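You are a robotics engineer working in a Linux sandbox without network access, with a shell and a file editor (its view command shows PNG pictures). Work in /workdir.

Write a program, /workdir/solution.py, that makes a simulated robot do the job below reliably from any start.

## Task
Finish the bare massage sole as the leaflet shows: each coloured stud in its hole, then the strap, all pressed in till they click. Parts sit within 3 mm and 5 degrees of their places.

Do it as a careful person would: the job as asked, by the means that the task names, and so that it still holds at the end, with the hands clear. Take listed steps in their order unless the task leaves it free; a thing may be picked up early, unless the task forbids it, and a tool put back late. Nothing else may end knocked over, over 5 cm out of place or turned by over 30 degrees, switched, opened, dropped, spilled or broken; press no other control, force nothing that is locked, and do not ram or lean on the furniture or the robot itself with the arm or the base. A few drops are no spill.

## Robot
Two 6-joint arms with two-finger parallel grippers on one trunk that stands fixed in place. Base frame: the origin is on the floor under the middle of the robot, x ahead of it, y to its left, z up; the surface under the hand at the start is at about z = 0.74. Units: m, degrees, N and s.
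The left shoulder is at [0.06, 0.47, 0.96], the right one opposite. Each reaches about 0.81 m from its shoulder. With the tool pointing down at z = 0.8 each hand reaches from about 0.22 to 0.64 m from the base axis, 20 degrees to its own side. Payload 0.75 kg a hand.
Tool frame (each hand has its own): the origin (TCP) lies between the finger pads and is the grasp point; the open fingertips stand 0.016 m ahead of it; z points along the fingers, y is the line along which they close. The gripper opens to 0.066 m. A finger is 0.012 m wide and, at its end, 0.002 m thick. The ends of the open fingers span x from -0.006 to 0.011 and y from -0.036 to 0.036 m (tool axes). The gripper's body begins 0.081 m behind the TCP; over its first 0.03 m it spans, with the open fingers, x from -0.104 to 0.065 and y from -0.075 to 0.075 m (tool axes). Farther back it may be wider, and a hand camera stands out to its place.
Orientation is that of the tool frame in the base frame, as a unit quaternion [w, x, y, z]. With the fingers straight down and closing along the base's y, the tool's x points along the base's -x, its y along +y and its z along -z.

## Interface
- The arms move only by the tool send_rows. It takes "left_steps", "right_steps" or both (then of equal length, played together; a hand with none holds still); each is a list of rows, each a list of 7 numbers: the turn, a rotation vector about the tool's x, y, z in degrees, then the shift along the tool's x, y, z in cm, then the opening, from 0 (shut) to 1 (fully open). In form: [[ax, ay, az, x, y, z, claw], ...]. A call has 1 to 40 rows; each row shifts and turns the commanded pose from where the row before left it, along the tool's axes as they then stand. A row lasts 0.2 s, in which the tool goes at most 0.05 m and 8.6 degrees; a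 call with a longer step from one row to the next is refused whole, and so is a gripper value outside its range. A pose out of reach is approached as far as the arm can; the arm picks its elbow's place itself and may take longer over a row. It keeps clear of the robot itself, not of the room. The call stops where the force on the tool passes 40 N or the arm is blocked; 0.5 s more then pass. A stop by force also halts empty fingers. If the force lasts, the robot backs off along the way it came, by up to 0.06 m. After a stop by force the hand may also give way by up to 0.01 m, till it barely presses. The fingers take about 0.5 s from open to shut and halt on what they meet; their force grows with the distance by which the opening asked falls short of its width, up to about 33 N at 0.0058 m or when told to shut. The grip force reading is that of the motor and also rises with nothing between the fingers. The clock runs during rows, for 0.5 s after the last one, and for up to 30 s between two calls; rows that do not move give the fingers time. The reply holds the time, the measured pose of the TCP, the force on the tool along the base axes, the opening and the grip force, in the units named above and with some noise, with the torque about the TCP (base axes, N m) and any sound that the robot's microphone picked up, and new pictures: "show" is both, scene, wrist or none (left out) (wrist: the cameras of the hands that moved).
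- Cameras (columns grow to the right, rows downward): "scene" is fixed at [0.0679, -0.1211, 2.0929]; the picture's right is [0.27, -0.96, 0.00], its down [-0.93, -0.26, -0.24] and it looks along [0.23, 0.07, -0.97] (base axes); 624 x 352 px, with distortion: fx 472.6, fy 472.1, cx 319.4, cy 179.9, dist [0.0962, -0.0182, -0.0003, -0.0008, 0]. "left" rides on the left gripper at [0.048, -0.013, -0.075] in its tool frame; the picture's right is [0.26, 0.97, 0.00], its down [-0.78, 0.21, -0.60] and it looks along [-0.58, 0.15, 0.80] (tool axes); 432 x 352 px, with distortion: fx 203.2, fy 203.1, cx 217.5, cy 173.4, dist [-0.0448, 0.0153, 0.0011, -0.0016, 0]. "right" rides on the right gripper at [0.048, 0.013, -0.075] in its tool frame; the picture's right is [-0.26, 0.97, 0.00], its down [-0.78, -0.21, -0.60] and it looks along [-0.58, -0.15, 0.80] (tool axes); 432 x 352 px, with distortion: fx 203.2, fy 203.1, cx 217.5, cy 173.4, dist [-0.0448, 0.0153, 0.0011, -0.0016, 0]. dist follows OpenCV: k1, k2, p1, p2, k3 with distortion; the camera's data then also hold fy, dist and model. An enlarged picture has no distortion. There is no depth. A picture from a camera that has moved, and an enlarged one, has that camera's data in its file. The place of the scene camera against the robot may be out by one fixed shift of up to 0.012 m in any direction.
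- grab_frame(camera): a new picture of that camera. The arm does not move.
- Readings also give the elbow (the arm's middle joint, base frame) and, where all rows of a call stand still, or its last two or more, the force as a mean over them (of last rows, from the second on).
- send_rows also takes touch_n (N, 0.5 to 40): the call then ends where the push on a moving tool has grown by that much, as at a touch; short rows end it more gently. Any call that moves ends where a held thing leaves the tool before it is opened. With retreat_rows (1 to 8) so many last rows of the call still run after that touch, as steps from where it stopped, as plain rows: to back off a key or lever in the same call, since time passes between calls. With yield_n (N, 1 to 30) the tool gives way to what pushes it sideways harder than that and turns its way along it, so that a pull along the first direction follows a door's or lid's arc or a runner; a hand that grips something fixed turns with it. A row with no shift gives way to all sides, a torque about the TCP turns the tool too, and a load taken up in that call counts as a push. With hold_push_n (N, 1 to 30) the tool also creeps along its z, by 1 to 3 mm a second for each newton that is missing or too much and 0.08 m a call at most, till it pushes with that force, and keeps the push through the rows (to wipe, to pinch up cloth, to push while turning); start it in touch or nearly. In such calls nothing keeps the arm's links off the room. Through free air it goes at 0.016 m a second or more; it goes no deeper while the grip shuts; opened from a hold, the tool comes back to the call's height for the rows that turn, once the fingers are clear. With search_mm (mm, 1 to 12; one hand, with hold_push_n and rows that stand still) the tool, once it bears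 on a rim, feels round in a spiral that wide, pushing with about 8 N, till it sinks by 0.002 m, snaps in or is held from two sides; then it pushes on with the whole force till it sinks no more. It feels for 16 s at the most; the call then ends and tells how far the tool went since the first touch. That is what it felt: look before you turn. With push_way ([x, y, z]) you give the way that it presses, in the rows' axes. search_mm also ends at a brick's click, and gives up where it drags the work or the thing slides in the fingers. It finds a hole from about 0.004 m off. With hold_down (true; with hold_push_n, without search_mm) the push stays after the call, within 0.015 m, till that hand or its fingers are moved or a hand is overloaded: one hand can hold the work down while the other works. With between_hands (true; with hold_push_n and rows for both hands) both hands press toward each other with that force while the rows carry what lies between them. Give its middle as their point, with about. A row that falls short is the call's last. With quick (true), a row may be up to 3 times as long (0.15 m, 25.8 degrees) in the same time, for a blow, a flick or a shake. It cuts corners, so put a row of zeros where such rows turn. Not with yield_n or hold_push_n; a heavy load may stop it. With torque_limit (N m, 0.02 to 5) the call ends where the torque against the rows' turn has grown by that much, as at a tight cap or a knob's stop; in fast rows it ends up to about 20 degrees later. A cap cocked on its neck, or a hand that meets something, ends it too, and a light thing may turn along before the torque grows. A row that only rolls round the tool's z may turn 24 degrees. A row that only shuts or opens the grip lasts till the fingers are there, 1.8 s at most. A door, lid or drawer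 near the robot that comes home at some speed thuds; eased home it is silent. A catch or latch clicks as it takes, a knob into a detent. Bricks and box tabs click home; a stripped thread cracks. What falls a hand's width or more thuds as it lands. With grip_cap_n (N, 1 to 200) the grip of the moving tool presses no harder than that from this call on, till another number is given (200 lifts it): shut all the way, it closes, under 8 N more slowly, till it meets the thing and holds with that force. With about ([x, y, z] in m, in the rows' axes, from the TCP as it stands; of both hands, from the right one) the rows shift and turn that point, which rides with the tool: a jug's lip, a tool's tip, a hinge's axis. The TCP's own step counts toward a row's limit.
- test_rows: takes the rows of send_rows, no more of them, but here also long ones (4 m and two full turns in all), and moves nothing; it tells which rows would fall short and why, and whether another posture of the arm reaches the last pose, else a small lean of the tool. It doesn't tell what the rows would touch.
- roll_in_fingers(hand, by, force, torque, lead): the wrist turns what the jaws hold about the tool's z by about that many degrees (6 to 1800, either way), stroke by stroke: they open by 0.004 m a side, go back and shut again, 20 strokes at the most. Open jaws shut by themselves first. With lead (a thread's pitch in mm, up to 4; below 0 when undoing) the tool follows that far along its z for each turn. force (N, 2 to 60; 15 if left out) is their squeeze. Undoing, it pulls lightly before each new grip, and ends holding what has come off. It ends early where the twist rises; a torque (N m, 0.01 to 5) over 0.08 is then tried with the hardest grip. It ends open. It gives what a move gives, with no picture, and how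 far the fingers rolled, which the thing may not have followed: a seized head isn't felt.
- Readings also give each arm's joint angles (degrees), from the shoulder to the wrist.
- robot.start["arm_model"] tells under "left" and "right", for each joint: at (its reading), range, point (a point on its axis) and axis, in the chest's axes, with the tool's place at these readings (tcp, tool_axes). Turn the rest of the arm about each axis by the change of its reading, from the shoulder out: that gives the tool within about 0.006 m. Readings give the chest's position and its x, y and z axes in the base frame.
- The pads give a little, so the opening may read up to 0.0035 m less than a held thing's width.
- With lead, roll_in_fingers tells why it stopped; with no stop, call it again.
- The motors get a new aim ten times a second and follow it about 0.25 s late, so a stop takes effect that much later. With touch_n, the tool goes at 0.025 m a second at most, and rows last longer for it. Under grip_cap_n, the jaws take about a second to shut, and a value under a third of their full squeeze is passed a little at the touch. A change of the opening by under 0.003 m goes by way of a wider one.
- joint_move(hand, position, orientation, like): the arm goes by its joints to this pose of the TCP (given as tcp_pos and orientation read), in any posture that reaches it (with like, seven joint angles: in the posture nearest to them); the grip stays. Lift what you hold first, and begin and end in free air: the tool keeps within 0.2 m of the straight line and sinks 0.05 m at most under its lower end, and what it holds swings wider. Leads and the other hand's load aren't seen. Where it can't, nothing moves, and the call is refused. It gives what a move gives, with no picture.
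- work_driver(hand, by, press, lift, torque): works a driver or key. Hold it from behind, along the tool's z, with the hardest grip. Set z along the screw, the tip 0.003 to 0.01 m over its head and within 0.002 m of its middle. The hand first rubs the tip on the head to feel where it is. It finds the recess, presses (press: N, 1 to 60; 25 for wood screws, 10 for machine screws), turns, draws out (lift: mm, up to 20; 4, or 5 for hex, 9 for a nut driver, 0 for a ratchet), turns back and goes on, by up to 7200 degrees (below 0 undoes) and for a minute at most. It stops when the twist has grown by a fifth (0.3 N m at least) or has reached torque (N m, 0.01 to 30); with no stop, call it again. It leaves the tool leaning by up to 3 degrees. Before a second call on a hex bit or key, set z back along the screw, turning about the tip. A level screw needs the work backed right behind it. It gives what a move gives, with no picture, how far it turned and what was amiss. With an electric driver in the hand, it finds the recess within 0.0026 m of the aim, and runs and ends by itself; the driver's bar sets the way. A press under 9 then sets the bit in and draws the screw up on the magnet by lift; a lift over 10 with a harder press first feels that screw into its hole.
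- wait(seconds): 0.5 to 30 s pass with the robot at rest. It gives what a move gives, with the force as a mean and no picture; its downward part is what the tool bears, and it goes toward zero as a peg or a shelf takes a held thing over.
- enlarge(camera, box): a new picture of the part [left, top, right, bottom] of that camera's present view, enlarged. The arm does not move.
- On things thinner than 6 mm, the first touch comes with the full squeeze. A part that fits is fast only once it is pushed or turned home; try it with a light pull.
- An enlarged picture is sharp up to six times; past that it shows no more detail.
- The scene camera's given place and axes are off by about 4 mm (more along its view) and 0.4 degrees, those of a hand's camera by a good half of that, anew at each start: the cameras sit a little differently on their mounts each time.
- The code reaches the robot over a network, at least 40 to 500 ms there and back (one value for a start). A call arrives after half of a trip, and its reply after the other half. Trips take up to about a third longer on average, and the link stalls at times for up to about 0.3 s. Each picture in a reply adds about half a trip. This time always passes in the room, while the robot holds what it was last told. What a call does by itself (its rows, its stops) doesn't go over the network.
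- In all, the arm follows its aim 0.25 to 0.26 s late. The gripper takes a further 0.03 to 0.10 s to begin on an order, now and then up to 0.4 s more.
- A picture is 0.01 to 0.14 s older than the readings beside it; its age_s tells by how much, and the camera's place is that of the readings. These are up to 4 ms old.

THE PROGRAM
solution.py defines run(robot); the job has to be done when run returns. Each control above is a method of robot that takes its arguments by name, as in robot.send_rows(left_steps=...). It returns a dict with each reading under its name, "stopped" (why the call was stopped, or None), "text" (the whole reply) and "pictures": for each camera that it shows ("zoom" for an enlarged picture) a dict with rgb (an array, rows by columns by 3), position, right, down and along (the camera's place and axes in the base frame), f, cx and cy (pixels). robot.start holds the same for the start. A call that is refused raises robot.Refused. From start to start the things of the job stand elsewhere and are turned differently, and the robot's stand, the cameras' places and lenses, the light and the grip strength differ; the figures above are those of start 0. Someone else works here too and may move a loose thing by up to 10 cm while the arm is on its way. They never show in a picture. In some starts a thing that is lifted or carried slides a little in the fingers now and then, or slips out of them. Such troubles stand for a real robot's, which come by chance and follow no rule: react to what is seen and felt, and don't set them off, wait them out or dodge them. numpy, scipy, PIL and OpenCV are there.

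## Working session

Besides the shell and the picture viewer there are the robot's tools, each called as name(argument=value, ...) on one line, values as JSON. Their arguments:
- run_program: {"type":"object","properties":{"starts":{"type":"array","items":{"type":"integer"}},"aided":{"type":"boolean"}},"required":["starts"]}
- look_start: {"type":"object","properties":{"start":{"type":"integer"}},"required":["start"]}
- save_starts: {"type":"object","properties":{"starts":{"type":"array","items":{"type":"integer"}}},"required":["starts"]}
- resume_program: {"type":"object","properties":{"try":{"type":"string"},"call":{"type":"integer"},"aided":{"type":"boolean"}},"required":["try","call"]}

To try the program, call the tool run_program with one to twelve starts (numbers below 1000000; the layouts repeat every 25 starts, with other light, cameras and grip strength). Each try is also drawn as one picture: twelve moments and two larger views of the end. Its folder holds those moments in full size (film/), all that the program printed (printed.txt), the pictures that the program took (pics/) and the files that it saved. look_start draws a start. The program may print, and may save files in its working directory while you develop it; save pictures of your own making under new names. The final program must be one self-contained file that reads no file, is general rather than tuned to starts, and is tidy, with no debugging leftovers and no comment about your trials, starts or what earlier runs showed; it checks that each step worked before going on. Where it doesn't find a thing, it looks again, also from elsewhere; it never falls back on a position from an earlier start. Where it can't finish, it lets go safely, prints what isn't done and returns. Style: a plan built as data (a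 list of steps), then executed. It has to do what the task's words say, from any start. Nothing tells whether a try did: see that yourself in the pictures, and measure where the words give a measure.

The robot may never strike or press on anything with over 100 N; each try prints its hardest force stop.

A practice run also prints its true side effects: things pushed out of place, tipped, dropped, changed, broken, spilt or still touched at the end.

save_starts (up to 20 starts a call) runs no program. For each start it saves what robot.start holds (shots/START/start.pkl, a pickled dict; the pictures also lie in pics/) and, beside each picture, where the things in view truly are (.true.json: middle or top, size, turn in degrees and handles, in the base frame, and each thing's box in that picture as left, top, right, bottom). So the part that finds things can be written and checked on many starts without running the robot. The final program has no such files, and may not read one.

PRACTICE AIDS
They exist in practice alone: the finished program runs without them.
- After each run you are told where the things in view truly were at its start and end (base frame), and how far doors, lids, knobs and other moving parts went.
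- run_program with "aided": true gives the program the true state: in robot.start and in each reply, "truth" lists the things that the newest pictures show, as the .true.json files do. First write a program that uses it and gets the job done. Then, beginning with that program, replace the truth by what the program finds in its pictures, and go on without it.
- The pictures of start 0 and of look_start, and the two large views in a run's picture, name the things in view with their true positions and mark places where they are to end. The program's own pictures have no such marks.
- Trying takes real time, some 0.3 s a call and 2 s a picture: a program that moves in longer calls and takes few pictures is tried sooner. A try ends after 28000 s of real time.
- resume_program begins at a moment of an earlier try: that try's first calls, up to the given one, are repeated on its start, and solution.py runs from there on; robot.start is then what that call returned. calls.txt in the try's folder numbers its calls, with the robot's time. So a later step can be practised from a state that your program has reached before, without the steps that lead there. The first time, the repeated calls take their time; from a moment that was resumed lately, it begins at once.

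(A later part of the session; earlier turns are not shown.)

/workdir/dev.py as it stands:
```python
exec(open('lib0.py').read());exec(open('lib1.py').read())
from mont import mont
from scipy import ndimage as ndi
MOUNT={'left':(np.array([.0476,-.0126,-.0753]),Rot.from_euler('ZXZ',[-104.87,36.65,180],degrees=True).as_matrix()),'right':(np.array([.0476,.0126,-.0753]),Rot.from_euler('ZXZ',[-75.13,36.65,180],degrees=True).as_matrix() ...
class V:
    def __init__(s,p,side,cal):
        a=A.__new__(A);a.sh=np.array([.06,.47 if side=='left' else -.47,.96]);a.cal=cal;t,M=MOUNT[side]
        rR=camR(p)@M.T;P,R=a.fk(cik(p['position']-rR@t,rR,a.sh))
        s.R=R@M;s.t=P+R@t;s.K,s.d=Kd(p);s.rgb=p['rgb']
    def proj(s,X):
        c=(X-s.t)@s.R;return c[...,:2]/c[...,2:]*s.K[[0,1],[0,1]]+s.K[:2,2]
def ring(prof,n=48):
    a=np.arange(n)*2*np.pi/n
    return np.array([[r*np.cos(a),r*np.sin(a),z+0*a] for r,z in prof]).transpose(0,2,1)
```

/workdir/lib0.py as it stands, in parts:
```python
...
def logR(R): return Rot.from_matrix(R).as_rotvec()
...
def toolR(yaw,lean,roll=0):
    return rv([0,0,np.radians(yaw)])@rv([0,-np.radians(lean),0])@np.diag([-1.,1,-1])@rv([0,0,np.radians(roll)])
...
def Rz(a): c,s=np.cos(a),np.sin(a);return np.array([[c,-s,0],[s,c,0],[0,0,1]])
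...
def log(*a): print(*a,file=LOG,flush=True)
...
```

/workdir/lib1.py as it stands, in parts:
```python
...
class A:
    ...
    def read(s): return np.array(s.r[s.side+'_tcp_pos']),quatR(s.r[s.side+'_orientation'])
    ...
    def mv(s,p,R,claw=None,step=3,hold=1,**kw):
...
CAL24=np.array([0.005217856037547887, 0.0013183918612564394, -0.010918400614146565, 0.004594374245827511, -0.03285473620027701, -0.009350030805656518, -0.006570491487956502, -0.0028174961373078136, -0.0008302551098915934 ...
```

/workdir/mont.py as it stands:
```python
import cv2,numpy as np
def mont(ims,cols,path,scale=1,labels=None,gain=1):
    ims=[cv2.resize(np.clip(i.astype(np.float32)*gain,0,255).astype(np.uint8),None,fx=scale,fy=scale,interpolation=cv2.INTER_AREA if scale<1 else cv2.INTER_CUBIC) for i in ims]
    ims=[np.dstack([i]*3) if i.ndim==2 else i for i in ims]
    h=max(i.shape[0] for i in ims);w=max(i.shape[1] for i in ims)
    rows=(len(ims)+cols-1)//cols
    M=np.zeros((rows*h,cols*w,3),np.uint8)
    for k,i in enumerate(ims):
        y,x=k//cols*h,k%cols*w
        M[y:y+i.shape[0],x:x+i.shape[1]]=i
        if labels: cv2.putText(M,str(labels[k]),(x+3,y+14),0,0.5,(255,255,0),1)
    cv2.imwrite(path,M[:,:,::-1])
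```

View /workdir/v/a.png

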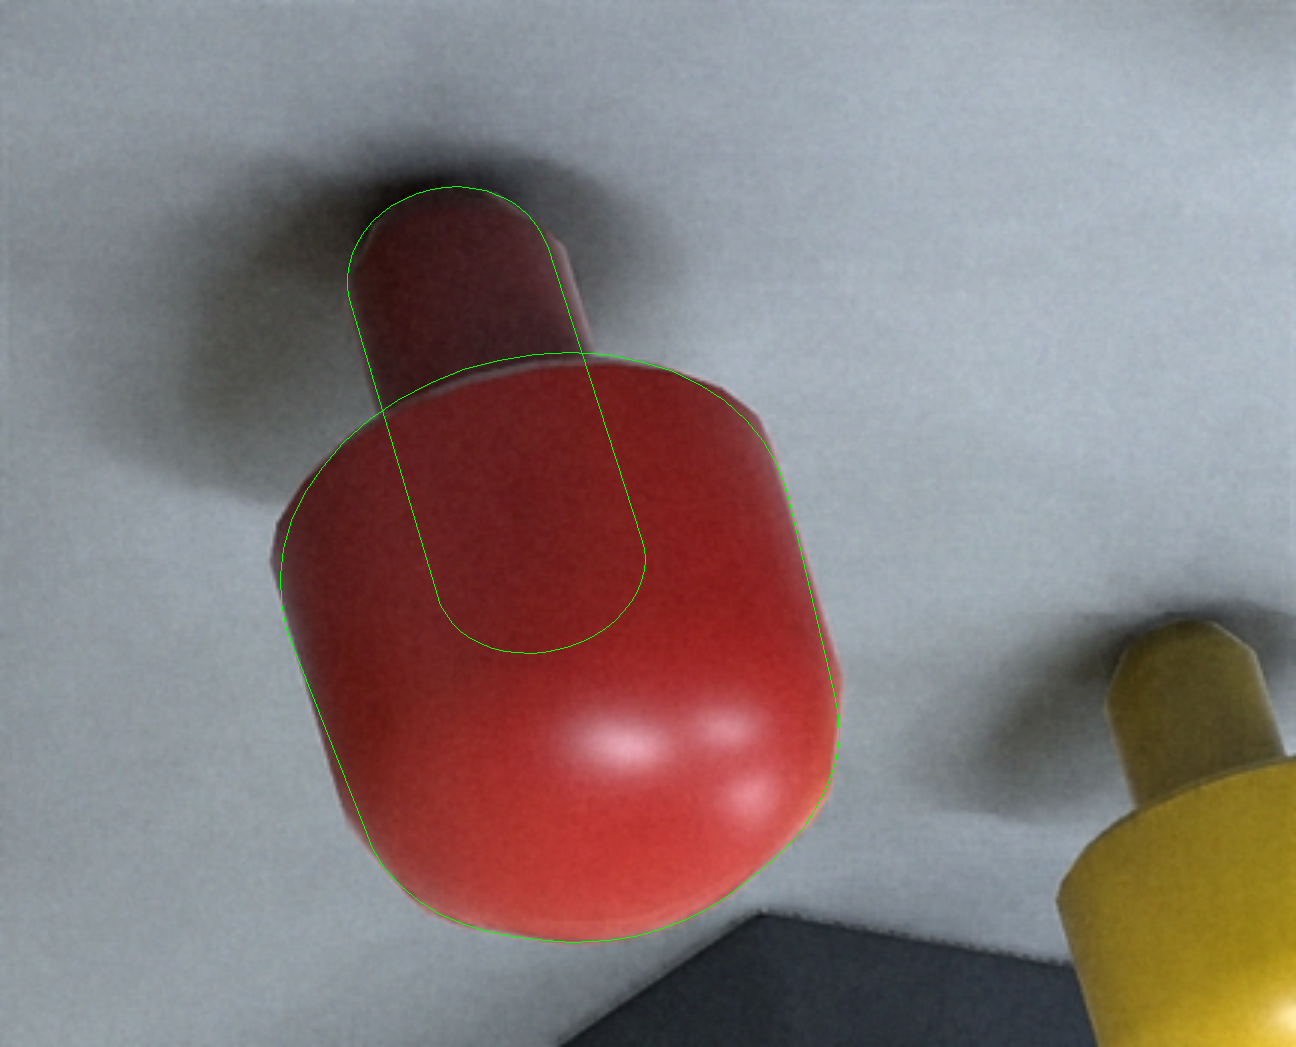

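```bash
cd /workdir && cat > b1.py <<'EOF'
from dev import *
ims=pickle.load(open('runs/020_start24/ims.pkl','rb'))
v=V(ims[0][1],'right',CAL24);f=cv2.GaussianBlur(v.rgb.astype('f4'),(0,0),.7);m=(f[...,0]-f[...,1])/f.sum(2)>.02
l,n=ndi.label(ndi.binary_opening(m,iterations=2));m=ndi.binary_fill_holes(l==l[200,180])
c=max(cv2.findContours(m.astype('u1'),0,1)[0],key=len)[:,0].astype(float)
def hulls(x):
    X=np.r_[x[:3]]
    peg=[(x[4],0),(x[3],x[5]),(x[3],10)];head=[(9-x[6],x[12]),(9,x[12]+x[6]),(9,x[7]),(x[8],x[9]),(x[10],x[11]),(0,x[13])]
    return [cv2.convexHull(v.proj((ring(p).reshape(-1,3)+X)/1000).astype('f4')) for p in (peg,head)]
x0=np.array([275,-92,740,4,2.5,1.5,.3,19,7,22,3.5,23.5,10,24])
def res(x):
    H=hulls(x);return np.r_[[max(cv2.pointPolygonTest(h,tuple(p),True) for h in H)+.3 for p in c],(x-x0)[3:]*w]
for w in (300,2):
    x=least_squares(res,x0 if w>10 else x.x,jac=lambda x:np.array([(res(x+d)-res(x-d))/.04 for d in np.eye(14)*.02]).T);print(x.x,x.fun.std())
im=cv2.resize(v.rgb,None,fx=2,fy=2)
for h in hulls(x.x): cv2.polylines(im,[((h+.5)*2).astype('i4')],True,(0,255,0))
o=[im]
# strap
vs=[V(i[1],'right',CAL24) for i in ims[4:8]]
def parts(x):
    a,b,t,w,fw,fl,fh,pl,pr=x[3:12];th=np.linspace(0,np.pi,25);P=[]
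    for i in range(24):
        P.append(np.array([((a+s*t/2)*np.cos(u),k*w/2,pl+x[12]+(b+s*t/2)*np.sin(u)) for u in th[i:i+2] for s in (-1,1) for k in (-1,1)]))
    for e in (-42.5,42.5):
        P.append(np.array([(e+s*fw/2,k*fl/2,pl+z*fh) for s in (-1,1) for k in (-1,1) for z in (0,1)]))
        for k in (-13,13): P.append(ring([(pr*.6,0),(pr,1.3),(pr,pl)],12).reshape(-1,3)+(e,k,0))
    return [(p@Rz(np.radians(x[2])).T+(x[0],x[1],740))/1000 for p in P]
def rend(x,k):
    M=np.zeros((352*3,432*3),'u1');v=vs[k]
    for p in parts(x): cv2.fillConvexPoly(M,(cv2.convexHull(((v.proj(p)+x[13+2*k:15+2*k]*3+.5)*3-.5).astype('f4'))*16).astype('i4'),255,cv2.LINE_8,4)
    return cv2.GaussianBlur(cv2.resize(M,(432,352),interpolation=cv2.INTER_AREA)[:v.rgb.shape[0]].astype('f4')/255,(0,0),1.5)
T=[]
for v in vs:
    f=cv2.GaussianBlur(v.rgb.astype('f4'),(0,0),.8);T.append(cv2.GaussianBlur(((f[...,0]>f[...,1]*1.07)&(f[...,1]<50)).astype('f4'),(0,0),1.5))
x0=np.r_[572,17,-87,42.5,50,3,40,10,44,5,8,3,5,np.zeros(8)]
def res(x): return np.concatenate([(rend(x,k)-T[k])[::2,::2].ravel() for k in range(4)]+[x[13:]*2])
x=least_squares(res,x0,jac=lambda x:np.array([(res(x+d)-res(x-d))/.3 for d in np.eye(21)*.15]).T,max_nfev=15);print(x.x,x.cost)
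for k in (1,2,3):
    im=cv2.resize(vs[k].rgb,None,fx=2,fy=2);cv2.drawContours(im,cv2.findContours((cv2.resize(rend(x.x,k),None,fx=2,fy=2)>.5).astype('u1'),1,1)[0],-1,(0,255,0));o.append(im)
mont(o,2,'v/a.png',gain=1.6,scale=.75)
EOF
python3 b1.py
```

```text
[276.53 -97.04 740.53   4.     2.52   1.49   0.32  19.     7.    22.01   3.5   23.51  10.02  24.  ] 3.194272245975671
[278.5  -94.76 739.11   3.94   3.84   1.67   0.47  18.87   7.87  21.51   4.46  23.65   9.79  24.  ] 1.7150482948289563
[573.84  17.19 -87.55  43.72  46.35   2.56  43.97   8.89  43.08   6.54   8.68   2.21   9.04   0.2   -0.09  -1.83  -0.2   -1.45  -0.82   0.36   1.95] 1845.0560374902839
```

View /workdir/v/a.png

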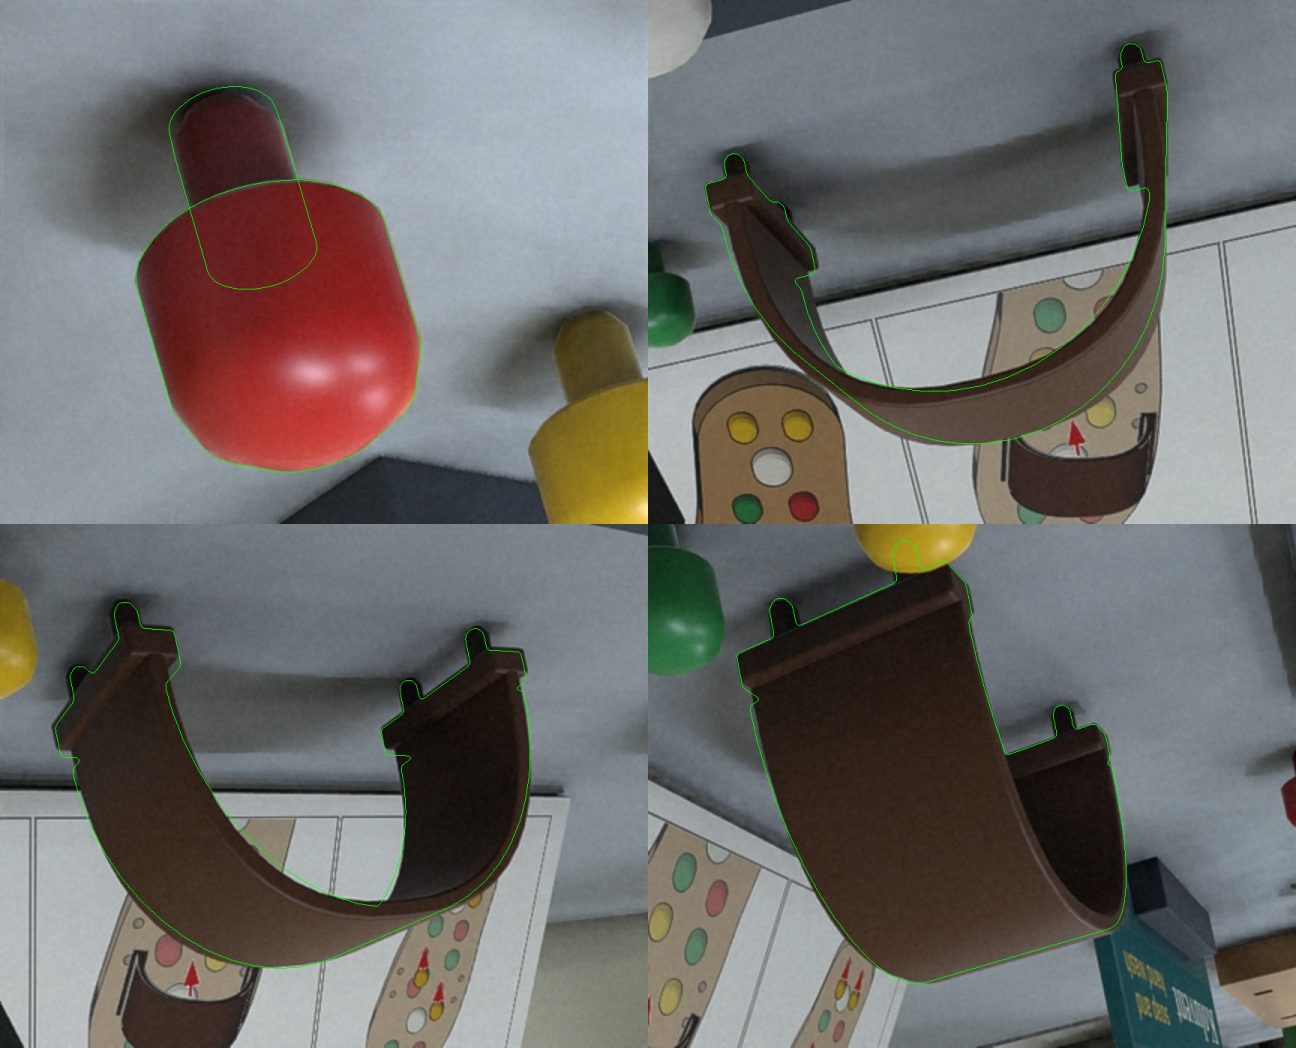

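```bash
cd /workdir
python3 - <<'EOF'
from dev import *
ims=[]
for i in list(range(27))+[50]:
    r=pickle.load(open(f'shots/{i}/start.pkl','rb'));p=r['pictures']['scene'];print(i,p['position'],p['f'],end=' | ')
    if i in (9,13,25,4,8,19): ims.append(p['rgb'])
mont(ims,2,'v/a.png',gain=1.7)
EOF
cat > e9.py <<'EOF'
import re
def run(robot):
    L,R=A(robot,'left'),A(robot,'right')
    def test(P):
        P=[R.read()]+P
        rows=[[*np.degrees(logR(a[1].T@b[1])),*(a[1].T@(np.array(b[0])-a[0])*100),0] for a,b in zip(P,P[1:])]
        t=robot.test_rows(right_steps=np.array(rows).tolist())['text'];m=re.search(r'row (\d+)',t)
        log(np.array(P[int(m[1])][0])*1000 if m else None,t[:150])
    for y in (-.2,0):
        for z in (.76,.8,.83,.86): test([((.26-.005*k,y,z),toolR(0,0)) for k in range(39)])
    test([((.08,-.1,.92-.005*k),toolR(90,0)) for k in range(39)])
    test([((.08,-.1,.99-.005*k),toolR(90,90)) for k in range(39)])
    test([((.08,-.1,.99-.005*k),toolR(90,60)) for k in range(39)])
    test([((.08,-.1,.99-.005*k),toolR(90,45)) for k in range(39)])
    test([((.08,-.1,.99-.005*k),toolR(90,-45)) for k in range(39)])
    test([((.08,-.1,.99-.005*k),toolR(90,-60)) for k in range(39)])
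    for z in (.9,1.,1.1): test([((.4-.008*k,-.47,z),toolR(0,0)) for k in range(39)])
EOF
cat lib0.py lib1.py e9.py > solution.py
```

```text
0 [ 0.07 -0.12  2.09] 472.6 | 1 [ 0.23 -0.07  1.72] 350.5 | 2 [0.24 0.07 1.73] 358.2 | 3 [ 0.2  -0.08  1.72] 342.5 | 4 [ 0.03 -0.24  1.71] 389.8 | 5 [ 0.2  -0.2   1.75] 391.5 | 6 [ 0.15 -0.25  1.72] 472.6 | 7 [0.06 0.17 1.92] 416.9 | 8 [0.17 0.05 1.71] 328.2 | 9 [0.26 0.56 1.31] 456.2 | 10 [ 0.26 -0.1   1.71] 453.8 | 11 [0.24 0.33 1.7 ] 413.8 | 12 [ 0.13 -0.    2.04] 472.6 | 13 [ 0.4  -0.74  1.38] 472.6 | 14 [0.13 0.09 1.72] 334.6 | 15 [0.26 0.13 1.73] 335.4 | 16 [ 0.29 -0.08  1.76] 350.8 | 17 [ 0.14 -0.03  1.72] 342.1 | 18 [ 0.36 -0.16  1.74] 468.1 | 19 [0.06 0.02 1.69] 392.0 | 20 [0.22 0.36 1.71] 460.4 | 21 [ 0.21 -0.11  1.68] 442.5 | 22 [ 0.15 -0.34  1.7 ] 472.6 | 23 [ 0.33 -0.14  1.72] 451.7 | 24 [ 0.18 -0.15  1.71] 459.2 | 25 [ 0.22 -0.98  1.58] 472.6 | 26 [ 0.16 -0.03  1.7 ] 330.6 | 50 [ 0.14 -0.24  2.09] 472.6 | 
```

View /workdir/v/a.png

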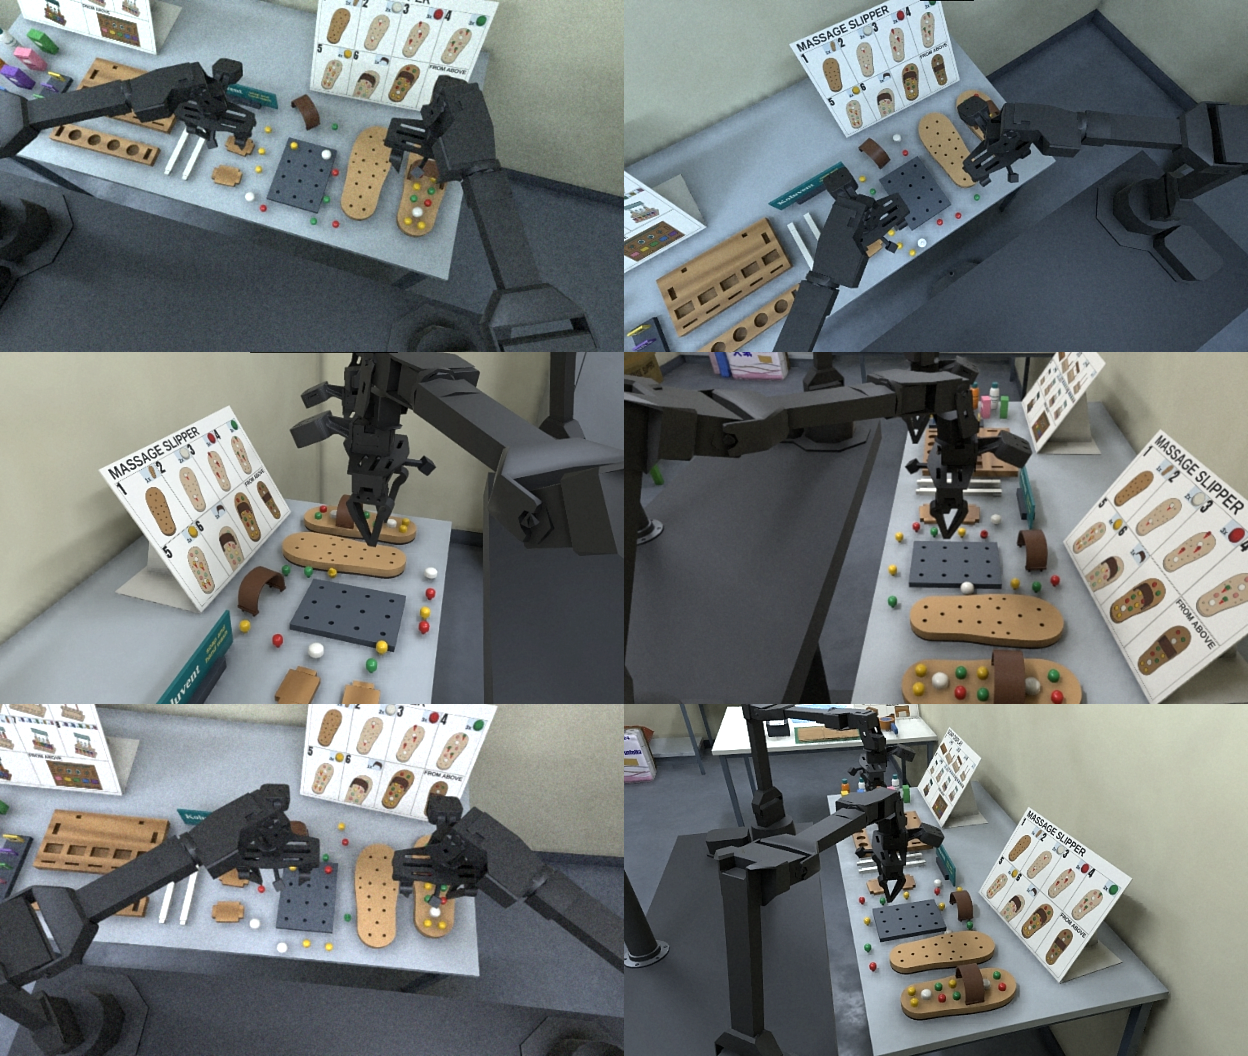

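resume_program(try="016_start24", call=7)

```text
start 24: the program ran to its end; ended at 31 s after 17 calls; force stops 0; side effects: none; picture: runs/021_start24/film.png
truly, at the start (base frame, m): bare massage sole middle [0.442, -0.144, 0.752], turned -90.0 degrees; red stud middle [0.275, -0.092, 0.752], turned -53.0 degrees; green stud middle [0.397, 0.135, 0.752], turned 167.0 degrees; white stud middle [0.292, 0.052, 0.752], turned 136.0 degrees; yellow stud middle [0.284, -0.038, 0.752], turned -175.0 degrees; red stud middle [0.281, 0.146, 0.752], turned 33.0 degrees; green stud middle [0.455, 0.135, 0.752], turned 23.0 degrees; yellow stud middle [0.277, 0.001, 0.752], turned 76.0 degrees; red stud middle [0.505, 0.142, 0.752], turned -177.0 degrees; green stud middle [0.59, -0.059, 0.752], turned 103.0 degrees; white stud middle [0.474, -0.016, 0.756], turned -90.0 degrees; yellow stud middle [0.547, -0.06, 0.752], turned -80.0 degrees; yellow stud middle [0.43, -0.054, 0.752], turned -41.0 degrees; slipper strap middle [0.572, 0.017, 0.772], turned -87.0 degrees; shelf support middle [0.342, 0.223, 0.746], turned 95.0 degrees; shelf support middle [0.438, 0.223, 0.746], turned 86.0 degrees
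truly, at the end (base frame, m): bare massage sole middle [0.442, -0.144, 0.752], turned -90.0 degrees; red stud middle [0.275, -0.092, 0.752], turned -53.0 degrees; green stud middle [0.397, 0.135, 0.752], turned 167.0 degrees; white stud middle [0.292, 0.052, 0.752], turned 136.0 degrees; yellow stud middle [0.284, -0.038, 0.752], turned -175.0 degrees; red stud middle [0.281, 0.146, 0.752], turned 33.0 degrees; green stud middle [0.455, 0.135, 0.752], turned 23.0 degrees; yellow stud middle [0.277, 0.001, 0.752], turned 76.0 degrees; red stud middle [0.505, 0.142, 0.752], turned -177.0 degrees; green stud middle [0.59, -0.059, 0.752], turned 103.0 degrees; white stud middle [0.474, -0.016, 0.756], turned -90.0 degrees; yellow stud middle [0.547, -0.06, 0.752], turned -80.0 degrees; yellow stud middle [0.43, -0.054, 0.752], turned -41.0 degrees; slipper strap middle [0.572, 0.017, 0.772], turned -87.0 degrees; finished massage slipper middle [0.46, -0.284, 0.78], turned -92.0 degrees; display base middle [0.495, 0.565, 0.751], turned -90.0 degrees
```

```bash
cd /workdir && d=$(ls -d runs/* | tail -1); cat $d/log.txt | cut -c1-220
```

```text
[ 225. -200.  760.] right hand would fall short: row 8, 9, 10, 11, 12, 13, 14, 15, 16, 17, 18, 19, 20, 21, 22, 23, 24, 25, 26, 27, 28, 29, 30, 31, 32, 33, 34, 35, 36, 37,
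[ 185. -200.  800.] right hand would fall short: row 16, 17, 18, 19, 20, 21, 22, 23, 24, 25, 26, 27, 28, 29, 30, 31, 32, 33, 34, 35, 36, 37, 38, 39 (row 16: the arm would
[ 180. -200.  830.] right hand would fall short: row 17, 18, 19, 20, 21, 22, 23, 24, 25, 26, 27, 28, 29, 30, 31, 32, 33, 34, 35, 36, 37, 38, 39 (row 17: the arm would mee
None every row is in reach
[225.   0. 760.] right hand would fall short: row 8, 9, 10, 11, 12, 13, 14, 15, 16, 17, 18, 19, 20, 21, 22, 23, 24, 25, 26, 27, 28, 29, 30, 31, 32, 33, 34, 35, 36, 37,
[185.   0. 800.] right hand would fall short: row 16, 17, 18, 19, 20, 21, 22, 23, 24, 25, 26, 27, 28, 29, 30, 31, 32, 33, 34, 35, 36, 37, 38, 39 (row 16: the arm would
[180.   0. 830.] right hand would fall short: row 17, 18, 19, 20, 21, 22, 23, 24, 25, 26, 27, 28, 29, 30, 31, 32, 33, 34, 35, 36, 37, 38, 39 (row 17: the arm would mee
None every row is in reach
[  80. -100.  845.] right hand would fall short: row 16, 17, 18, 19, 20, 21, 22, 23, 24, 25, 26, 27, 28, 29, 30, 31, 32, 33, 34, 35, 36, 37, 38, 39 (row 16: the arm would
[  80. -100.  990.] right hand would fall short: row 1, 2, 3, 4, 5, 6, 7, 8, 9, 10, 11, 12, 13, 14, 15, 16, 17, 18, 19, 20, 21, 22, 23, 24, 25, 26, 27, 28, 29, 30, 31, 32
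[  80. -100.  860.] right hand would fall short: row 27, 28, 29, 30, 31, 32, 33, 34, 35, 36, 37, 38, 39 (row 27: joint 6 at its end (1 is at the shoulder); short by 0.006
[  80. -100.  845.] right hand would fall short: row 30, 31, 32, 33, 34, 35, 36, 37, 38, 39 (row 30: the arm would meet the robot's body; short by 0.006 m and 0.0 degrees
[  80. -100.  840.] right hand would fall short: row 31, 32, 33, 34, 35, 36, 37, 38, 39 (row 31: the arm would meet the robot's body; short by 0.007 m and 0.0 degrees; no
[  80. -100.  990.] right hand would fall short: row 1, 2, 3, 4, 5, 6, 7, 8, 9, 10, 11, 12, 13, 14, 15, 16, 17, 18, 19, 20, 21, 25, 26, 27, 28, 29, 30, 31, 32, 33, 34, 35
[ 168. -470.  900.] right hand would fall short: row 30, 31, 32, 33, 34, 35, 36, 37, 38, 39 (row 30: the arm would meet the robot's body; short by 0.006 m and 0.0 degrees
None every row is in reach
None every row is in reach
```

```bash
cd /workdir && cat > e9.py <<'EOF'
import re
def run(robot):
    L,R=A(robot,'left'),A(robot,'right')
    def test(P,tag):
        P=[R.read()]+P
        rows=[[*np.degrees(logR(a[1].T@b[1])),*(a[1].T@(np.array(b[0])-a[0])*100),0] for a,b in zip(P,P[1:])]
        t=robot.test_rows(right_steps=np.array(rows).tolist())['text'];m=re.search(r'\(row (\d+)(.*)',t)
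        log(tag,(np.array(P[int(m[1])][0])*1000,m[2][:75]) if m else None)
    R.mv((.08,.05,1.02),toolR(90,30),claw=0)
    for lean in (0,45,50,55,60,70,80): test([((.08,.07,.92-.003*k),toolR(90,lean)) for k in range(39)],('cam',lean))
    for roll in (45,90,135,168):
        R.mv((.08,.05,1.02),toolR(90,30,roll))
        for lean in (0,45,50,60,70,80): test([((.08,.07,.95-.003*k),toolR(90,lean,roll)) for k in range(39)],(roll,lean))
    R.mv((.35,-.1,1.0),toolR(0,0))
    for yaw in (0,90,180):
        R.mv((.35,-.1,1.0),toolR(yaw,0))
        for z in (.74,.75,.76,.77,.78,.79,.81,.835): test([((.29-.003*k,-.1,z),toolR(yaw,0)) for k in range(39)],yaw)
EOF
cat lib0.py lib1.py e9.py > solution.py
```

```text
(no output)
```

resume_program(try="016_start24", call=7)

```text
start 24: the program ran to its end; ended at 73 s after 64 calls; force stops 0; side effects: none; picture: runs/022_start24/film.png
truly, at the start (base frame, m): bare massage sole middle [0.442, -0.144, 0.752], turned -90.0 degrees; red stud middle [0.275, -0.092, 0.752], turned -53.0 degrees; green stud middle [0.397, 0.135, 0.752], turned 167.0 degrees; white stud middle [0.292, 0.052, 0.752], turned 136.0 degrees; yellow stud middle [0.284, -0.038, 0.752], turned -175.0 degrees; red stud middle [0.281, 0.146, 0.752], turned 33.0 degrees; green stud middle [0.455, 0.135, 0.752], turned 23.0 degrees; yellow stud middle [0.277, 0.001, 0.752], turned 76.0 degrees; red stud middle [0.505, 0.142, 0.752], turned -177.0 degrees; green stud middle [0.59, -0.059, 0.752], turned 103.0 degrees; white stud middle [0.474, -0.016, 0.756], turned -90.0 degrees; yellow stud middle [0.547, -0.06, 0.752], turned -80.0 degrees; yellow stud middle [0.43, -0.054, 0.752], turned -41.0 degrees; slipper strap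 middle [0.572, 0.017, 0.772], turned -87.0 degrees; shelf support middle [0.342, 0.223, 0.746], turned 95.0 degrees; shelf support middle [0.438, 0.223, 0.746], turned 86.0 degrees
truly, at the end (base frame, m): bare massage sole middle [0.442, -0.144, 0.752], turned -90.0 degrees; red stud middle [0.275, -0.092, 0.752], turned -53.0 degrees; green stud middle [0.397, 0.135, 0.752], turned 167.0 degrees; white stud middle [0.292, 0.052, 0.752], turned 136.0 degrees; yellow stud middle [0.284, -0.038, 0.752], turned -175.0 degrees; red stud middle [0.281, 0.146, 0.752], turned 33.0 degrees; green stud middle [0.455, 0.135, 0.752], turned 23.0 degrees; yellow stud middle [0.277, 0.001, 0.752], turned 76.0 degrees; red stud middle [0.505, 0.142, 0.752], turned -177.0 degrees; green stud middle [0.59, -0.059, 0.752], turned 103.0 degrees; yellow stud middle [0.547, -0.06, 0.752], turned -80.0 degrees; yellow stud middle [0.43, -0.054, 0.752], turned -41.0 degrees; slipper strap middle [0.572, 0.017, 0.772], turned -87.0 degrees; display base middle [0.495, 0.565, 0.751], turned -90.0 degrees; bottle shelf middle [0.335, 0.565, 0.749], turned -89.0 degrees; finished massage slipper middle [0.46, -0.284, 0.78], turned -92.0 degrees
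```

```bash
cd /workdir && d=$(ls -d runs/* | tail -1); cat $d/log.txt | sed "s/the arm would meet the robot's//; s/array//" | cut -c1-100
```

```text
('cam', 0) (([ 80.,  70., 827.]), ":  body; short by 0.004 m and 0.0 degrees; no")
('cam', 45) (([ 80.,  70., 827.]), ":  body; short by 0.005 m and 0.0 degrees; no")
('cam', 50) (([ 80.,  70., 827.]), ":  body; short by 0.004 m and 0.0 degrees; no")
('cam', 55) (([ 80.,  70., 920.]), ": the arm can't take that pose from this posture; short by 0.016
('cam', 60) (([ 80.,  70., 920.]), ": the arm can't take that pose from this posture; short by 0.022
('cam', 70) (([ 80.,  70., 920.]), ": the arm can't take that pose from this posture; short by 0.037
('cam', 80) (([ 80.,  70., 920.]), ": the arm can't take that pose from this posture; short by 0.047
(45, 0) None
(45, 45) None
(45, 50) None
(45, 60) (([ 80.,  70., 950.]), ": the arm can't take that pose from this posture; short by 0.014 m 
(45, 70) (([ 80.,  70., 950.]), ": the arm can't take that pose from this posture; short by 0.027 m 
(45, 80) (([ 80.,  70., 950.]), ": the arm can't take that pose from this posture; short by 0.034 m 
(90, 0) (([ 80.,  70., 839.]), ":  body; short by 0.006 m and 0.0 degrees; no")
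(90, 45) (([ 80.,  70., 836.]), ":  body; short by 0.004 m and 0.0 degrees; no")
(90, 50) (([ 80.,  70., 836.]), ":  body; short by 0.004 m and 0.0 degrees; no")
(90, 60) (([ 80.,  70., 950.]), ": the arm can't take that pose from this posture; short by 0.014 m 
(90, 70) (([ 80.,  70., 950.]), ": the arm can't take that pose from this posture; short by 0.026 m 
(90, 80) (([ 80.,  70., 950.]), ": the arm can't take that pose from this posture; short by 0.034 m 
(135, 0) (([ 80.,  70., 839.]), ":  body; short by 0.006 m and 0.0 degrees; no")
(135, 45) (([ 80.,  70., 836.]), ":  body; short by 0.006 m and 0.0 degrees; no")
(135, 50) (([ 80.,  70., 836.]), ":  body; short by 0.004 m and 0.0 degrees; no")
(135, 60) (([ 80.,  70., 950.]), ": the arm can't take that pose from this posture; short by 0.015 m
(135, 70) (([ 80.,  70., 950.]), ": the arm can't take that pose from this posture; short by 0.027 m
(135, 80) (([ 80.,  70., 950.]), ": the arm can't take that pose from this posture; short by 0.035 m
(168, 0) (([ 80.,  70., 839.]), ":  body; short by 0.004 m and 0.0 degrees; no")
(168, 45) (([ 80.,  70., 836.]), ":  body; short by 0.004 m and 0.0 degrees; no")
(168, 50) (([ 80.,  70., 842.]), ":  body; short by 0.004 m and 0.0 degrees; no")
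(168, 60) (([ 80.,  70., 950.]), ": the arm can't take that pose from this posture; short by 0.015 m
(168, 70) (([ 80.,  70., 950.]), ": the arm can't take that pose from this posture; short by 0.027 m
(168, 80) (([ 80.,  70., 950.]), ": the arm can't take that pose from this posture; short by 0.035 m
0 (([ 236., -100.,  740.]), ":  body; short by 0.004 m and 0.0 degrees; no")
0 (([ 233., -100.,  750.]), ":  body; short by 0.005 m and 0.0 degrees; no")
0 (([ 224., -100.,  760.]), ":  body; short by 0.007 m and 0.0 degrees; no")
0 (([ 197., -100.,  770.]), ":  body; short by 0.005 m and 0.0 degrees; no")
0 (([ 197., -100.,  780.]), ":  body; short by 0.005 m and 0.0 degrees; no")
0 (([ 194., -100.,  790.]), ":  body; short by 0.004 m and 0.0 degrees; no")
0 (([ 185., -100.,  810.]), ":  body; short by 0.005 m and 0.0 degrees; no")
0 (([ 182., -100.,  835.]), ":  body; short by 0.004 m and 0.0 degrees; no")
90 (([ 242., -100.,  740.]), ":  body; short by 0.006 m and 0.0 degrees; no")
90 (([ 194., -100.,  750.]), ":  body; short by 0.005 m and 0.0 degrees; no")
90 (([ 194., -100.,  760.]), ":  body; short by 0.005 m and 0.0 degrees; no")
90 (([ 194., -100.,  770.]), ":  body; short by 0.004 m and 0.0 degrees; no")
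90 (([ 191., -100.,  780.]), ":  body; short by 0.005 m and 0.0 degrees; no")
90 (([ 188., -100.,  790.]), ":  body; short by 0.005 m and 0.0 degrees; no")
90 (([ 179., -100.,  810.]), ":  body; short by 0.006 m and 0.0 degrees; no")
90 None
180 (([ 194., -100.,  740.]), ":  body; short by 0.005 m and 0.0 degrees; no")
180 (([ 194., -100.,  750.]), ":  body; short by 0.005 m and 0.0 degrees; no")
180 (([ 194., -100.,  760.]), ":  body; short by 0.005 m and 0.0 degrees; no")
180 (([ 194., -100.,  770.]), ":  body; short by 0.004 m and 0.0 degrees; no")
180 (([ 191., -100.,  780.]), ":  body; short by 0.003 m and 0.0 degrees; no")
180 (([ 185., -100.,  790.]), ":  body; short by 0.006 m and 0.0 degrees; no")
180 (([ 179., -100.,  810.]), ":  body; short by 0.004 m and 0.0 degrees; no")
180 None
```

```bash
cd /workdir
mkdir -p src && cat > src/p0_head.py <<'EOF'
"""Finish the massage slipper: twelve studs and then the strap, each pressed in till it clicks."""
import itertools

import cv2
import numpy as np
from scipy import ndimage
from scipy.optimize import least_squares
from scipy.spatial.transform import Rotation

MM = 0.001
DEG = np.pi / 180
UP = np.array([0.0, 0.0, 1.0])
TABLE = 0.74

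# The leaflet's steps. Places are in mm from the sole's middle, toward the toe and to the left.
PLAN = [
    ("white", (64, 0)), ("white", (-76, 0)),
    ("red", (100, 17)), ("red", (26, -18)), ("red", (-44, 19)),
    ("green", (100, -21)), ("green", (-10, 20)), ("green", (-44, -17)),
    ("yellow", (-107, 17)), ("yellow", (-107, -17)), ("yellow", (26, 18)), ("yellow", (-10, -18)),
    ("strap", (26, 0)),
]
STRAP_PEGS = np.array([(13, 42.5), (13, -42.5), (-13, 42.5), (-13, -42.5)]) * MM
SOLE_HOLES = np.vstack([np.array([place for _, place in PLAN[:-1]]) * MM,
                        STRAP_PEGS + np.array(PLAN[-1][1]) * MM])
RACK_HOLES = np.array(list(itertools.product((-69, -23, 23, 69), (-46, 0, 46)))) * MM


class Setback(Exception):
    """A step did not work out; it may be tried again after a fresh look."""


# ---------------------------------------------------------------- geometry

def turn(vector):
    return Rotation.from_rotvec(vector).as_matrix()


def turn_of(matrix):
    return Rotation.from_matrix(matrix).as_rotvec()


def about(axis, angle):
    """Rotation about x, y or z (0, 1, 2); the angle may be an array."""
    i, j = (axis + 1) % 3, (axis + 2) % 3
    out = np.zeros(np.shape(angle) + (3, 3))
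    out[..., axis, axis] = 1
    out[..., i, i] = out[..., j, j] = np.cos(angle)
    out[..., j, i] = np.sin(angle)
    out[..., i, j] = -np.sin(angle)
    return out


def norm(vector):
    return np.linalg.norm(vector, axis=-1)


def unit(vector):
    return vector / np.maximum(norm(vector), 1e-12)[..., None]


def heading(vector):
    return np.arctan2(vector[..., 1], vector[..., 0])


def wrapped(angle):
    return (angle + np.pi) % (2 * np.pi) - np.pi


def at_height(xy, z):
    xy = np.asarray(xy, float)[..., :2]
    return np.concatenate([xy, np.full(xy.shape[:-1] + (1,), z)], -1)


def attitude(yaw, lean, bank=0.0):
    """Tool axes: fingers down, leant toward the heading yaw, then banked about that heading."""
    return about(2, yaw) @ about(0, bank) @ about(1, -lean) @ np.diag([-1.0, 1.0, -1.0])


EOF
cat > src/p1_arm.py <<'EOF'
# ---------------------------------------------------------------- arms

UPPER_ARM, FOREARM, HAND, ELBOW_BEND = np.hypot(0.3, 0.06), 0.3, 0.1998, np.arctan2(0.06, 0.3)
FULL_OPENING = 0.066
FINGERTIP = 0.0155


def forward(joints, shoulder):
    q = np.moveaxis(joints, -1, 0)
    waist = about(2, q[0])
    upper, fore = waist @ about(1, q[1] + ELBOW_BEND), waist @ about(1, q[1] + q[2])
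    axes = fore @ about(2, q[3]) @ about(1, q[4]) @ about(2, q[5])
    return shoulder + UPPER_ARM * upper[..., 2] + FOREARM * fore[..., 2] + HAND * axes[..., 2], axes


def inverse(position, axes, shoulder):
    wrist = position - HAND * axes[..., 2] - shoulder
    span = np.minimum(norm(wrist), UPPER_ARM + FOREARM - 1e-6)
    slope = np.arctan2(norm(wrist[..., :2]), wrist[..., 2])
    upper = slope - np.arccos((UPPER_ARM ** 2 + span ** 2 - FOREARM ** 2) / (2 * UPPER_ARM * span))
    fore = slope + np.arccos((FOREARM ** 2 + span ** 2 - UPPER_ARM ** 2) / (2 * FOREARM * span))
    rest = about(1, -fore) @ about(2, -heading(wrist)) @ axes
    return np.stack([heading(wrist), upper - ELBOW_BEND, fore - upper + ELBOW_BEND,
                     np.arctan2(rest[..., 1, 2], rest[..., 0, 2]),
                     np.arccos(np.clip(rest[..., 2, 2], -1, 1)),
                     np.arctan2(rest[..., 2, 1], -rest[..., 2, 0])], -1)


class Arm:
    """One arm: its readings, the correction from read to true poses, and its moves."""

    def __init__(self, robot, side):
        self.robot, self.side, self.reply = robot, side, robot.start
        self.sign = 1 if side == "left" else -1
        self.shoulder = np.array([0.06, 0.47 * self.sign, 0.96])
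        self.lens = np.array([0.0478, -0.0127 * self.sign, -0.075])
        self.lens_axes = about(2, -(90 + 14.87 * self.sign) * DEG) @ about(0, 36.65 * DEG) @ about(2, np.pi)
        # Six joint offsets, shift of the shoulder, shift of the camera, tilt of the camera.
        self.errors = np.zeros(14)
        self.lead = np.zeros(6)
        self.opening = FULL_OPENING
        self.parked = False

    def reading(self, name):
        return self.reply[f"{self.side}_{name}"]

    def joints(self):
        axes = Rotation.from_quat(np.roll(self.reading("orientation"), -1)).as_matrix()
        return inverse(np.array(self.reading("tcp_pos")), axes, self.shoulder)

    def pose(self, joints=None):
        joints = self.joints() if joints is None else joints
        return forward(joints + self.errors[:6], self.shoulder + self.errors[6:9])

    def solve(self, position, axes):
        return inverse(position, axes, self.shoulder + self.errors[6:9]) - self.errors[:6]

    def bearing(self, point):
        return heading(point - self.shoulder)

    def correct_camera(self, position, axes):
        tool = axes @ self.lens_axes.T
        position, tool = self.pose(inverse(position - tool @ self.lens, tool, self.shoulder))
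        return (position + tool @ (self.lens + self.errors[9:12]),
                tool @ turn([*self.errors[12:], 0]) @ self.lens_axes)

    def slack(self, joints):
        """How far each joint sags under the arm's weight, and how far friction holds it back."""
        stretch = norm(forward(joints, 0)[0][:2]) - 0.4
        return (np.array([0, 0.4 + 3.2 * stretch, -0.2, 0, 0.25, 0]) * DEG,
                np.array([0.1, 0.9 + 1.3 * stretch, 0.22, 0.02, 0.05, 0.05]) * DEG)

    def send(self, rows, **options):
        rows = [[*map(float, row), float(self.opening / FULL_OPENING)] for row in rows]
        self.parked = False
        for first in range(0, len(rows), 40):
            self.reply = self.robot.send_rows(**{self.side + "_steps": rows[first:first + 40]}, **options)
            if self.reply["stopped"]:
                self.lead = np.zeros(6)
                break
        return self.reply

    def rows_along(self, aims):
        positions, axes = forward(np.array(aims), self.shoulder)
        back = axes[:-1].transpose(0, 2, 1)
        shifts = np.einsum("nij,nj->ni", back, np.diff(positions, axis=0))
        return np.hstack([turn_of(back @ axes[1:]) / DEG, shifts * 100])

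    def follow(self, stations, pace=0.03, **options):
        """Go through these joint readings, aiming past each by what sag and friction take."""
        here = self.joints()
        aim, rows = here + self.lead, []
        for station in stations:
            sag, friction = self.slack(station)
            self.lead = friction * np.clip((station - here) / (0.04 * DEG), -1, 1) - sag
            for count in itertools.count(1):
                leg = self.rows_along(np.linspace(aim, station + self.lead, count + 1))
                if norm(leg[:, :3]).max() < 8 and norm(leg[:, 3:]).max() < pace * 100:
                    break
            rows += list(leg)
            here, aim = station, station + self.lead
        return self.send(rows + [np.zeros(6)], **options)

    def move(self, position, axes, **options):
        return self.follow([self.solve(position, axes)], **options)

    def rest_joints(self):
        return self.solve(self.shoulder + (0, -0.25 * self.sign, 0.02), attitude(-self.sign * np.pi / 2, 0.0))

    def look(self):
        return View(self.robot.grab_frame(camera=self.side)["pictures"][self.side], self)


EOF
cat > src/p2_view.py <<'EOF'
# ---------------------------------------------------------------- pictures

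class View:
    """An undistorted picture with the corrected pose of the camera that took it."""

    def __init__(self, picture, camera):
        self.camera = camera
        self.focal = np.array([picture["f"], picture.get("fy", picture["f"])])
        self.middle = np.array([picture["cx"], picture["cy"]])
        self.rgb = np.asarray(picture["rgb"], np.float32)
        if "dist" in picture:
            matrix = np.vstack([np.column_stack([np.diag(self.focal), self.middle]), UP])
            self.rgb = cv2.undistort(self.rgb, matrix, np.array(picture["dist"], float))
        self.size = np.array(self.rgb.shape[1::-1])
        u, _, v = np.linalg.svd(np.column_stack([picture[k] for k in ("right", "down", "along")]))
        self.told = np.array(picture["position"]), u @ v
        self.update()

    def update(self):
        self.origin, self.axes = self.camera.correct_camera(*self.told)

    def project(self, points):
        local = (points - self.origin) @ self.axes
        return local[..., :2] / np.maximum(local[..., 2:], MM) * self.focal + self.middle

    def rays(self, pixels):
        return at_height((pixels - self.middle) / self.focal, 1.0) @ self.axes.T

    def on_level(self, pixels, z):
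        rays = self.rays(pixels)
        return self.origin + rays * (z - self.origin[2]) / np.minimum(rays[..., 2:], -1e-3)

    def margin(self, pixels):
        return np.minimum(pixels, self.size - 1 - pixels).min(-1)


def sample(image, pixels):
    return cv2.remap(image, np.float32(pixels), None, cv2.INTER_LINEAR, borderMode=cv2.BORDER_REPLICATE)


# The part of the table that is mapped, in cells of 1 mm: rows along x, columns along y.
MAP_CORNER, MAP_SHAPE = np.array([0.19, -0.52]), (620, 960)


def map_points(z, step=1):
    return at_height(np.moveaxis(np.indices(MAP_SHAPE)[:, ::step, ::step], 0, -1) * MM + MAP_CORNER, z)


class SceneCamera:
    def __init__(self, robot):
        self.robot, self.errors = robot, np.zeros(6)
        self.whole = View(robot.start["pictures"]["scene"], self)

    def correct_camera(self, position, axes):
        return position + self.errors[:3], turn(self.errors[3:]) @ axes

    def tiles(self):
        """Overlapping enlargements that cover the mapped area."""
        points = map_points(TABLE, 10)[3:-8, 3:-3].reshape(-1, 3)
        pixels = self.whole.project(points)
        pixels = pixels[self.whole.margin(pixels) > 0]
        size = np.round(self.whole.size * min(0.5, MM * self.whole.focal[0] / norm(points.mean(0) - self.whole.origin)))
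        low, high = pixels.min(0), pixels.max(0) - size
        counts = np.ceil(np.maximum(high - low, 0) / (size - 12)).astype(int) + 1
        views = []
        for corner in itertools.product(*map(np.linspace, low, high, counts)):
            corner = np.clip(np.round(corner), 0, self.whole.size - size)
            if (abs(pixels - corner - size / 2) < size / 2 - 6).all(1).any():
                box = [int(v) for v in (*corner, *(corner + size))]
                views.append(View(self.robot.enlarge(camera="scene", box=box)["pictures"]["zoom"], self))
        return views


EOF
cat > wrap.py <<'EOF'


# ======== dev recorder (not part of the final program)
import pickle as _pk, time as _time, sys as _sys, traceback as _tb
np.set_printoptions(suppress=True,precision=1,linewidth=220)
_LOG=open('log.txt','w')
class _Rec:
    def __init__(s,robot):
        s._r=robot;s.start=robot.start;s.Refused=robot.Refused;s.f=open('rec.pkl','wb');s.n=0;s.last=robot.start;s.truth=robot.start.get('truth');s.t=0;s.put('start',{},robot.start)
    def put(s,name,kw,r):
        r=dict(r);r['pictures']={k:dict(p,rgb=cv2.imencode('.png',np.asarray(p['rgb']))[1]) for k,p in (r.get('pictures') or {}).items()}
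        _pk.dump((name,kw,r),s.f);s.f.flush()
    def __getattr__(s,name):
        def call(**kw):
            r=getattr(s._r,name)(**kw);s.n+=1;s.last=r;s.put(name,kw,r);s.t=r.get('time_s',s.t)
            if r.get('pictures'): s.truth=r.get('truth')
            x=[l for l in r['text'].split('\n') if not l.startswith(('left_','right_','chest','time_s','left joints','right joints','stops so')) and 'times; it has' not in l and l]
            if x and name!='grab_frame': log('      TEXT',' | '.join(x)[:260])
            return r
        return call
_REC=None
def log(*a): print(f'[{_REC.n if _REC else 0}]',*a,file=_LOG,flush=True)
_run=run
def run(robot):
    global _REC
    _REC=_Rec(robot) if not hasattr(robot,'replay') else robot;t=_time.time()
    try: _run(_REC)
    except BaseException: log(_tb.format_exc());raise
    finally: log('real',round(_time.time()-t),'cpu',round(_time.process_time()))
EOF
cat > build.sh <<'EOF'
#!/bin/bash
cd /workdir
if [ "$1" = final ]; then cat src/p*.py > solution.py; else cat src/p*.py "$@" wrap.py > solution.py; fi
cat src/p*.py > sol.py
python3 -m py_compile solution.py
EOF
chmod +x build.sh
cat > x1.py <<'EOF'
def run(robot):
    arms=[Arm(robot,s) for s in ('left','right')]
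    for a in arms: a.follow([a.rest_joints()])
    sc=SceneCamera(robot);sc.tiles()
    T=robot.grab_frame(camera='scene')['truth']
    sole=np.array([t for t in T if 'sole' in t['name']][0]['centre'])
    sup=min((t['centre'] for t in T if 'shelf support' in t['name']));rack=np.array(sup)+(.063,-.193,0)
    for a in arms:
        focus=rack if a.side=='left' else sole
        b=a.bearing(focus);d=norm((focus-a.shoulder)[:2])
        for db,dr,z,yaw,lean in ((0,0,.92,0,15),(10,-.06,.88,65,0),(-10,-.04,.88,-65,0),(-8,-.1,.87,15,35),(0,.05,.87,-35,35),(5,.09,.88,0,45),(-5,.05,.87,40,35),(0,-.05,.9,150,-25)):
            bb=b+db*DEG;r=min(d+dr,.555+.2*np.sin(lean*DEG)*np.cos(yaw*DEG))
            p=at_height(a.shoulder+about(2,bb)@(r,0,0),z)
            a.move(p,attitude(bb+yaw*DEG,lean*DEG));a.look()
            if yaw in (15,0): robot.enlarge(camera=a.side,box=[126,70,306,217])
        a.follow([a.rest_joints()])
    robot.grab_frame(camera='scene')
EOF
./build.sh x1.py; df -h /workdir | tail -1; du -sh runs
```

```text
/dev/vda        252G  1.9G   80G   3% /
484M	runs
```

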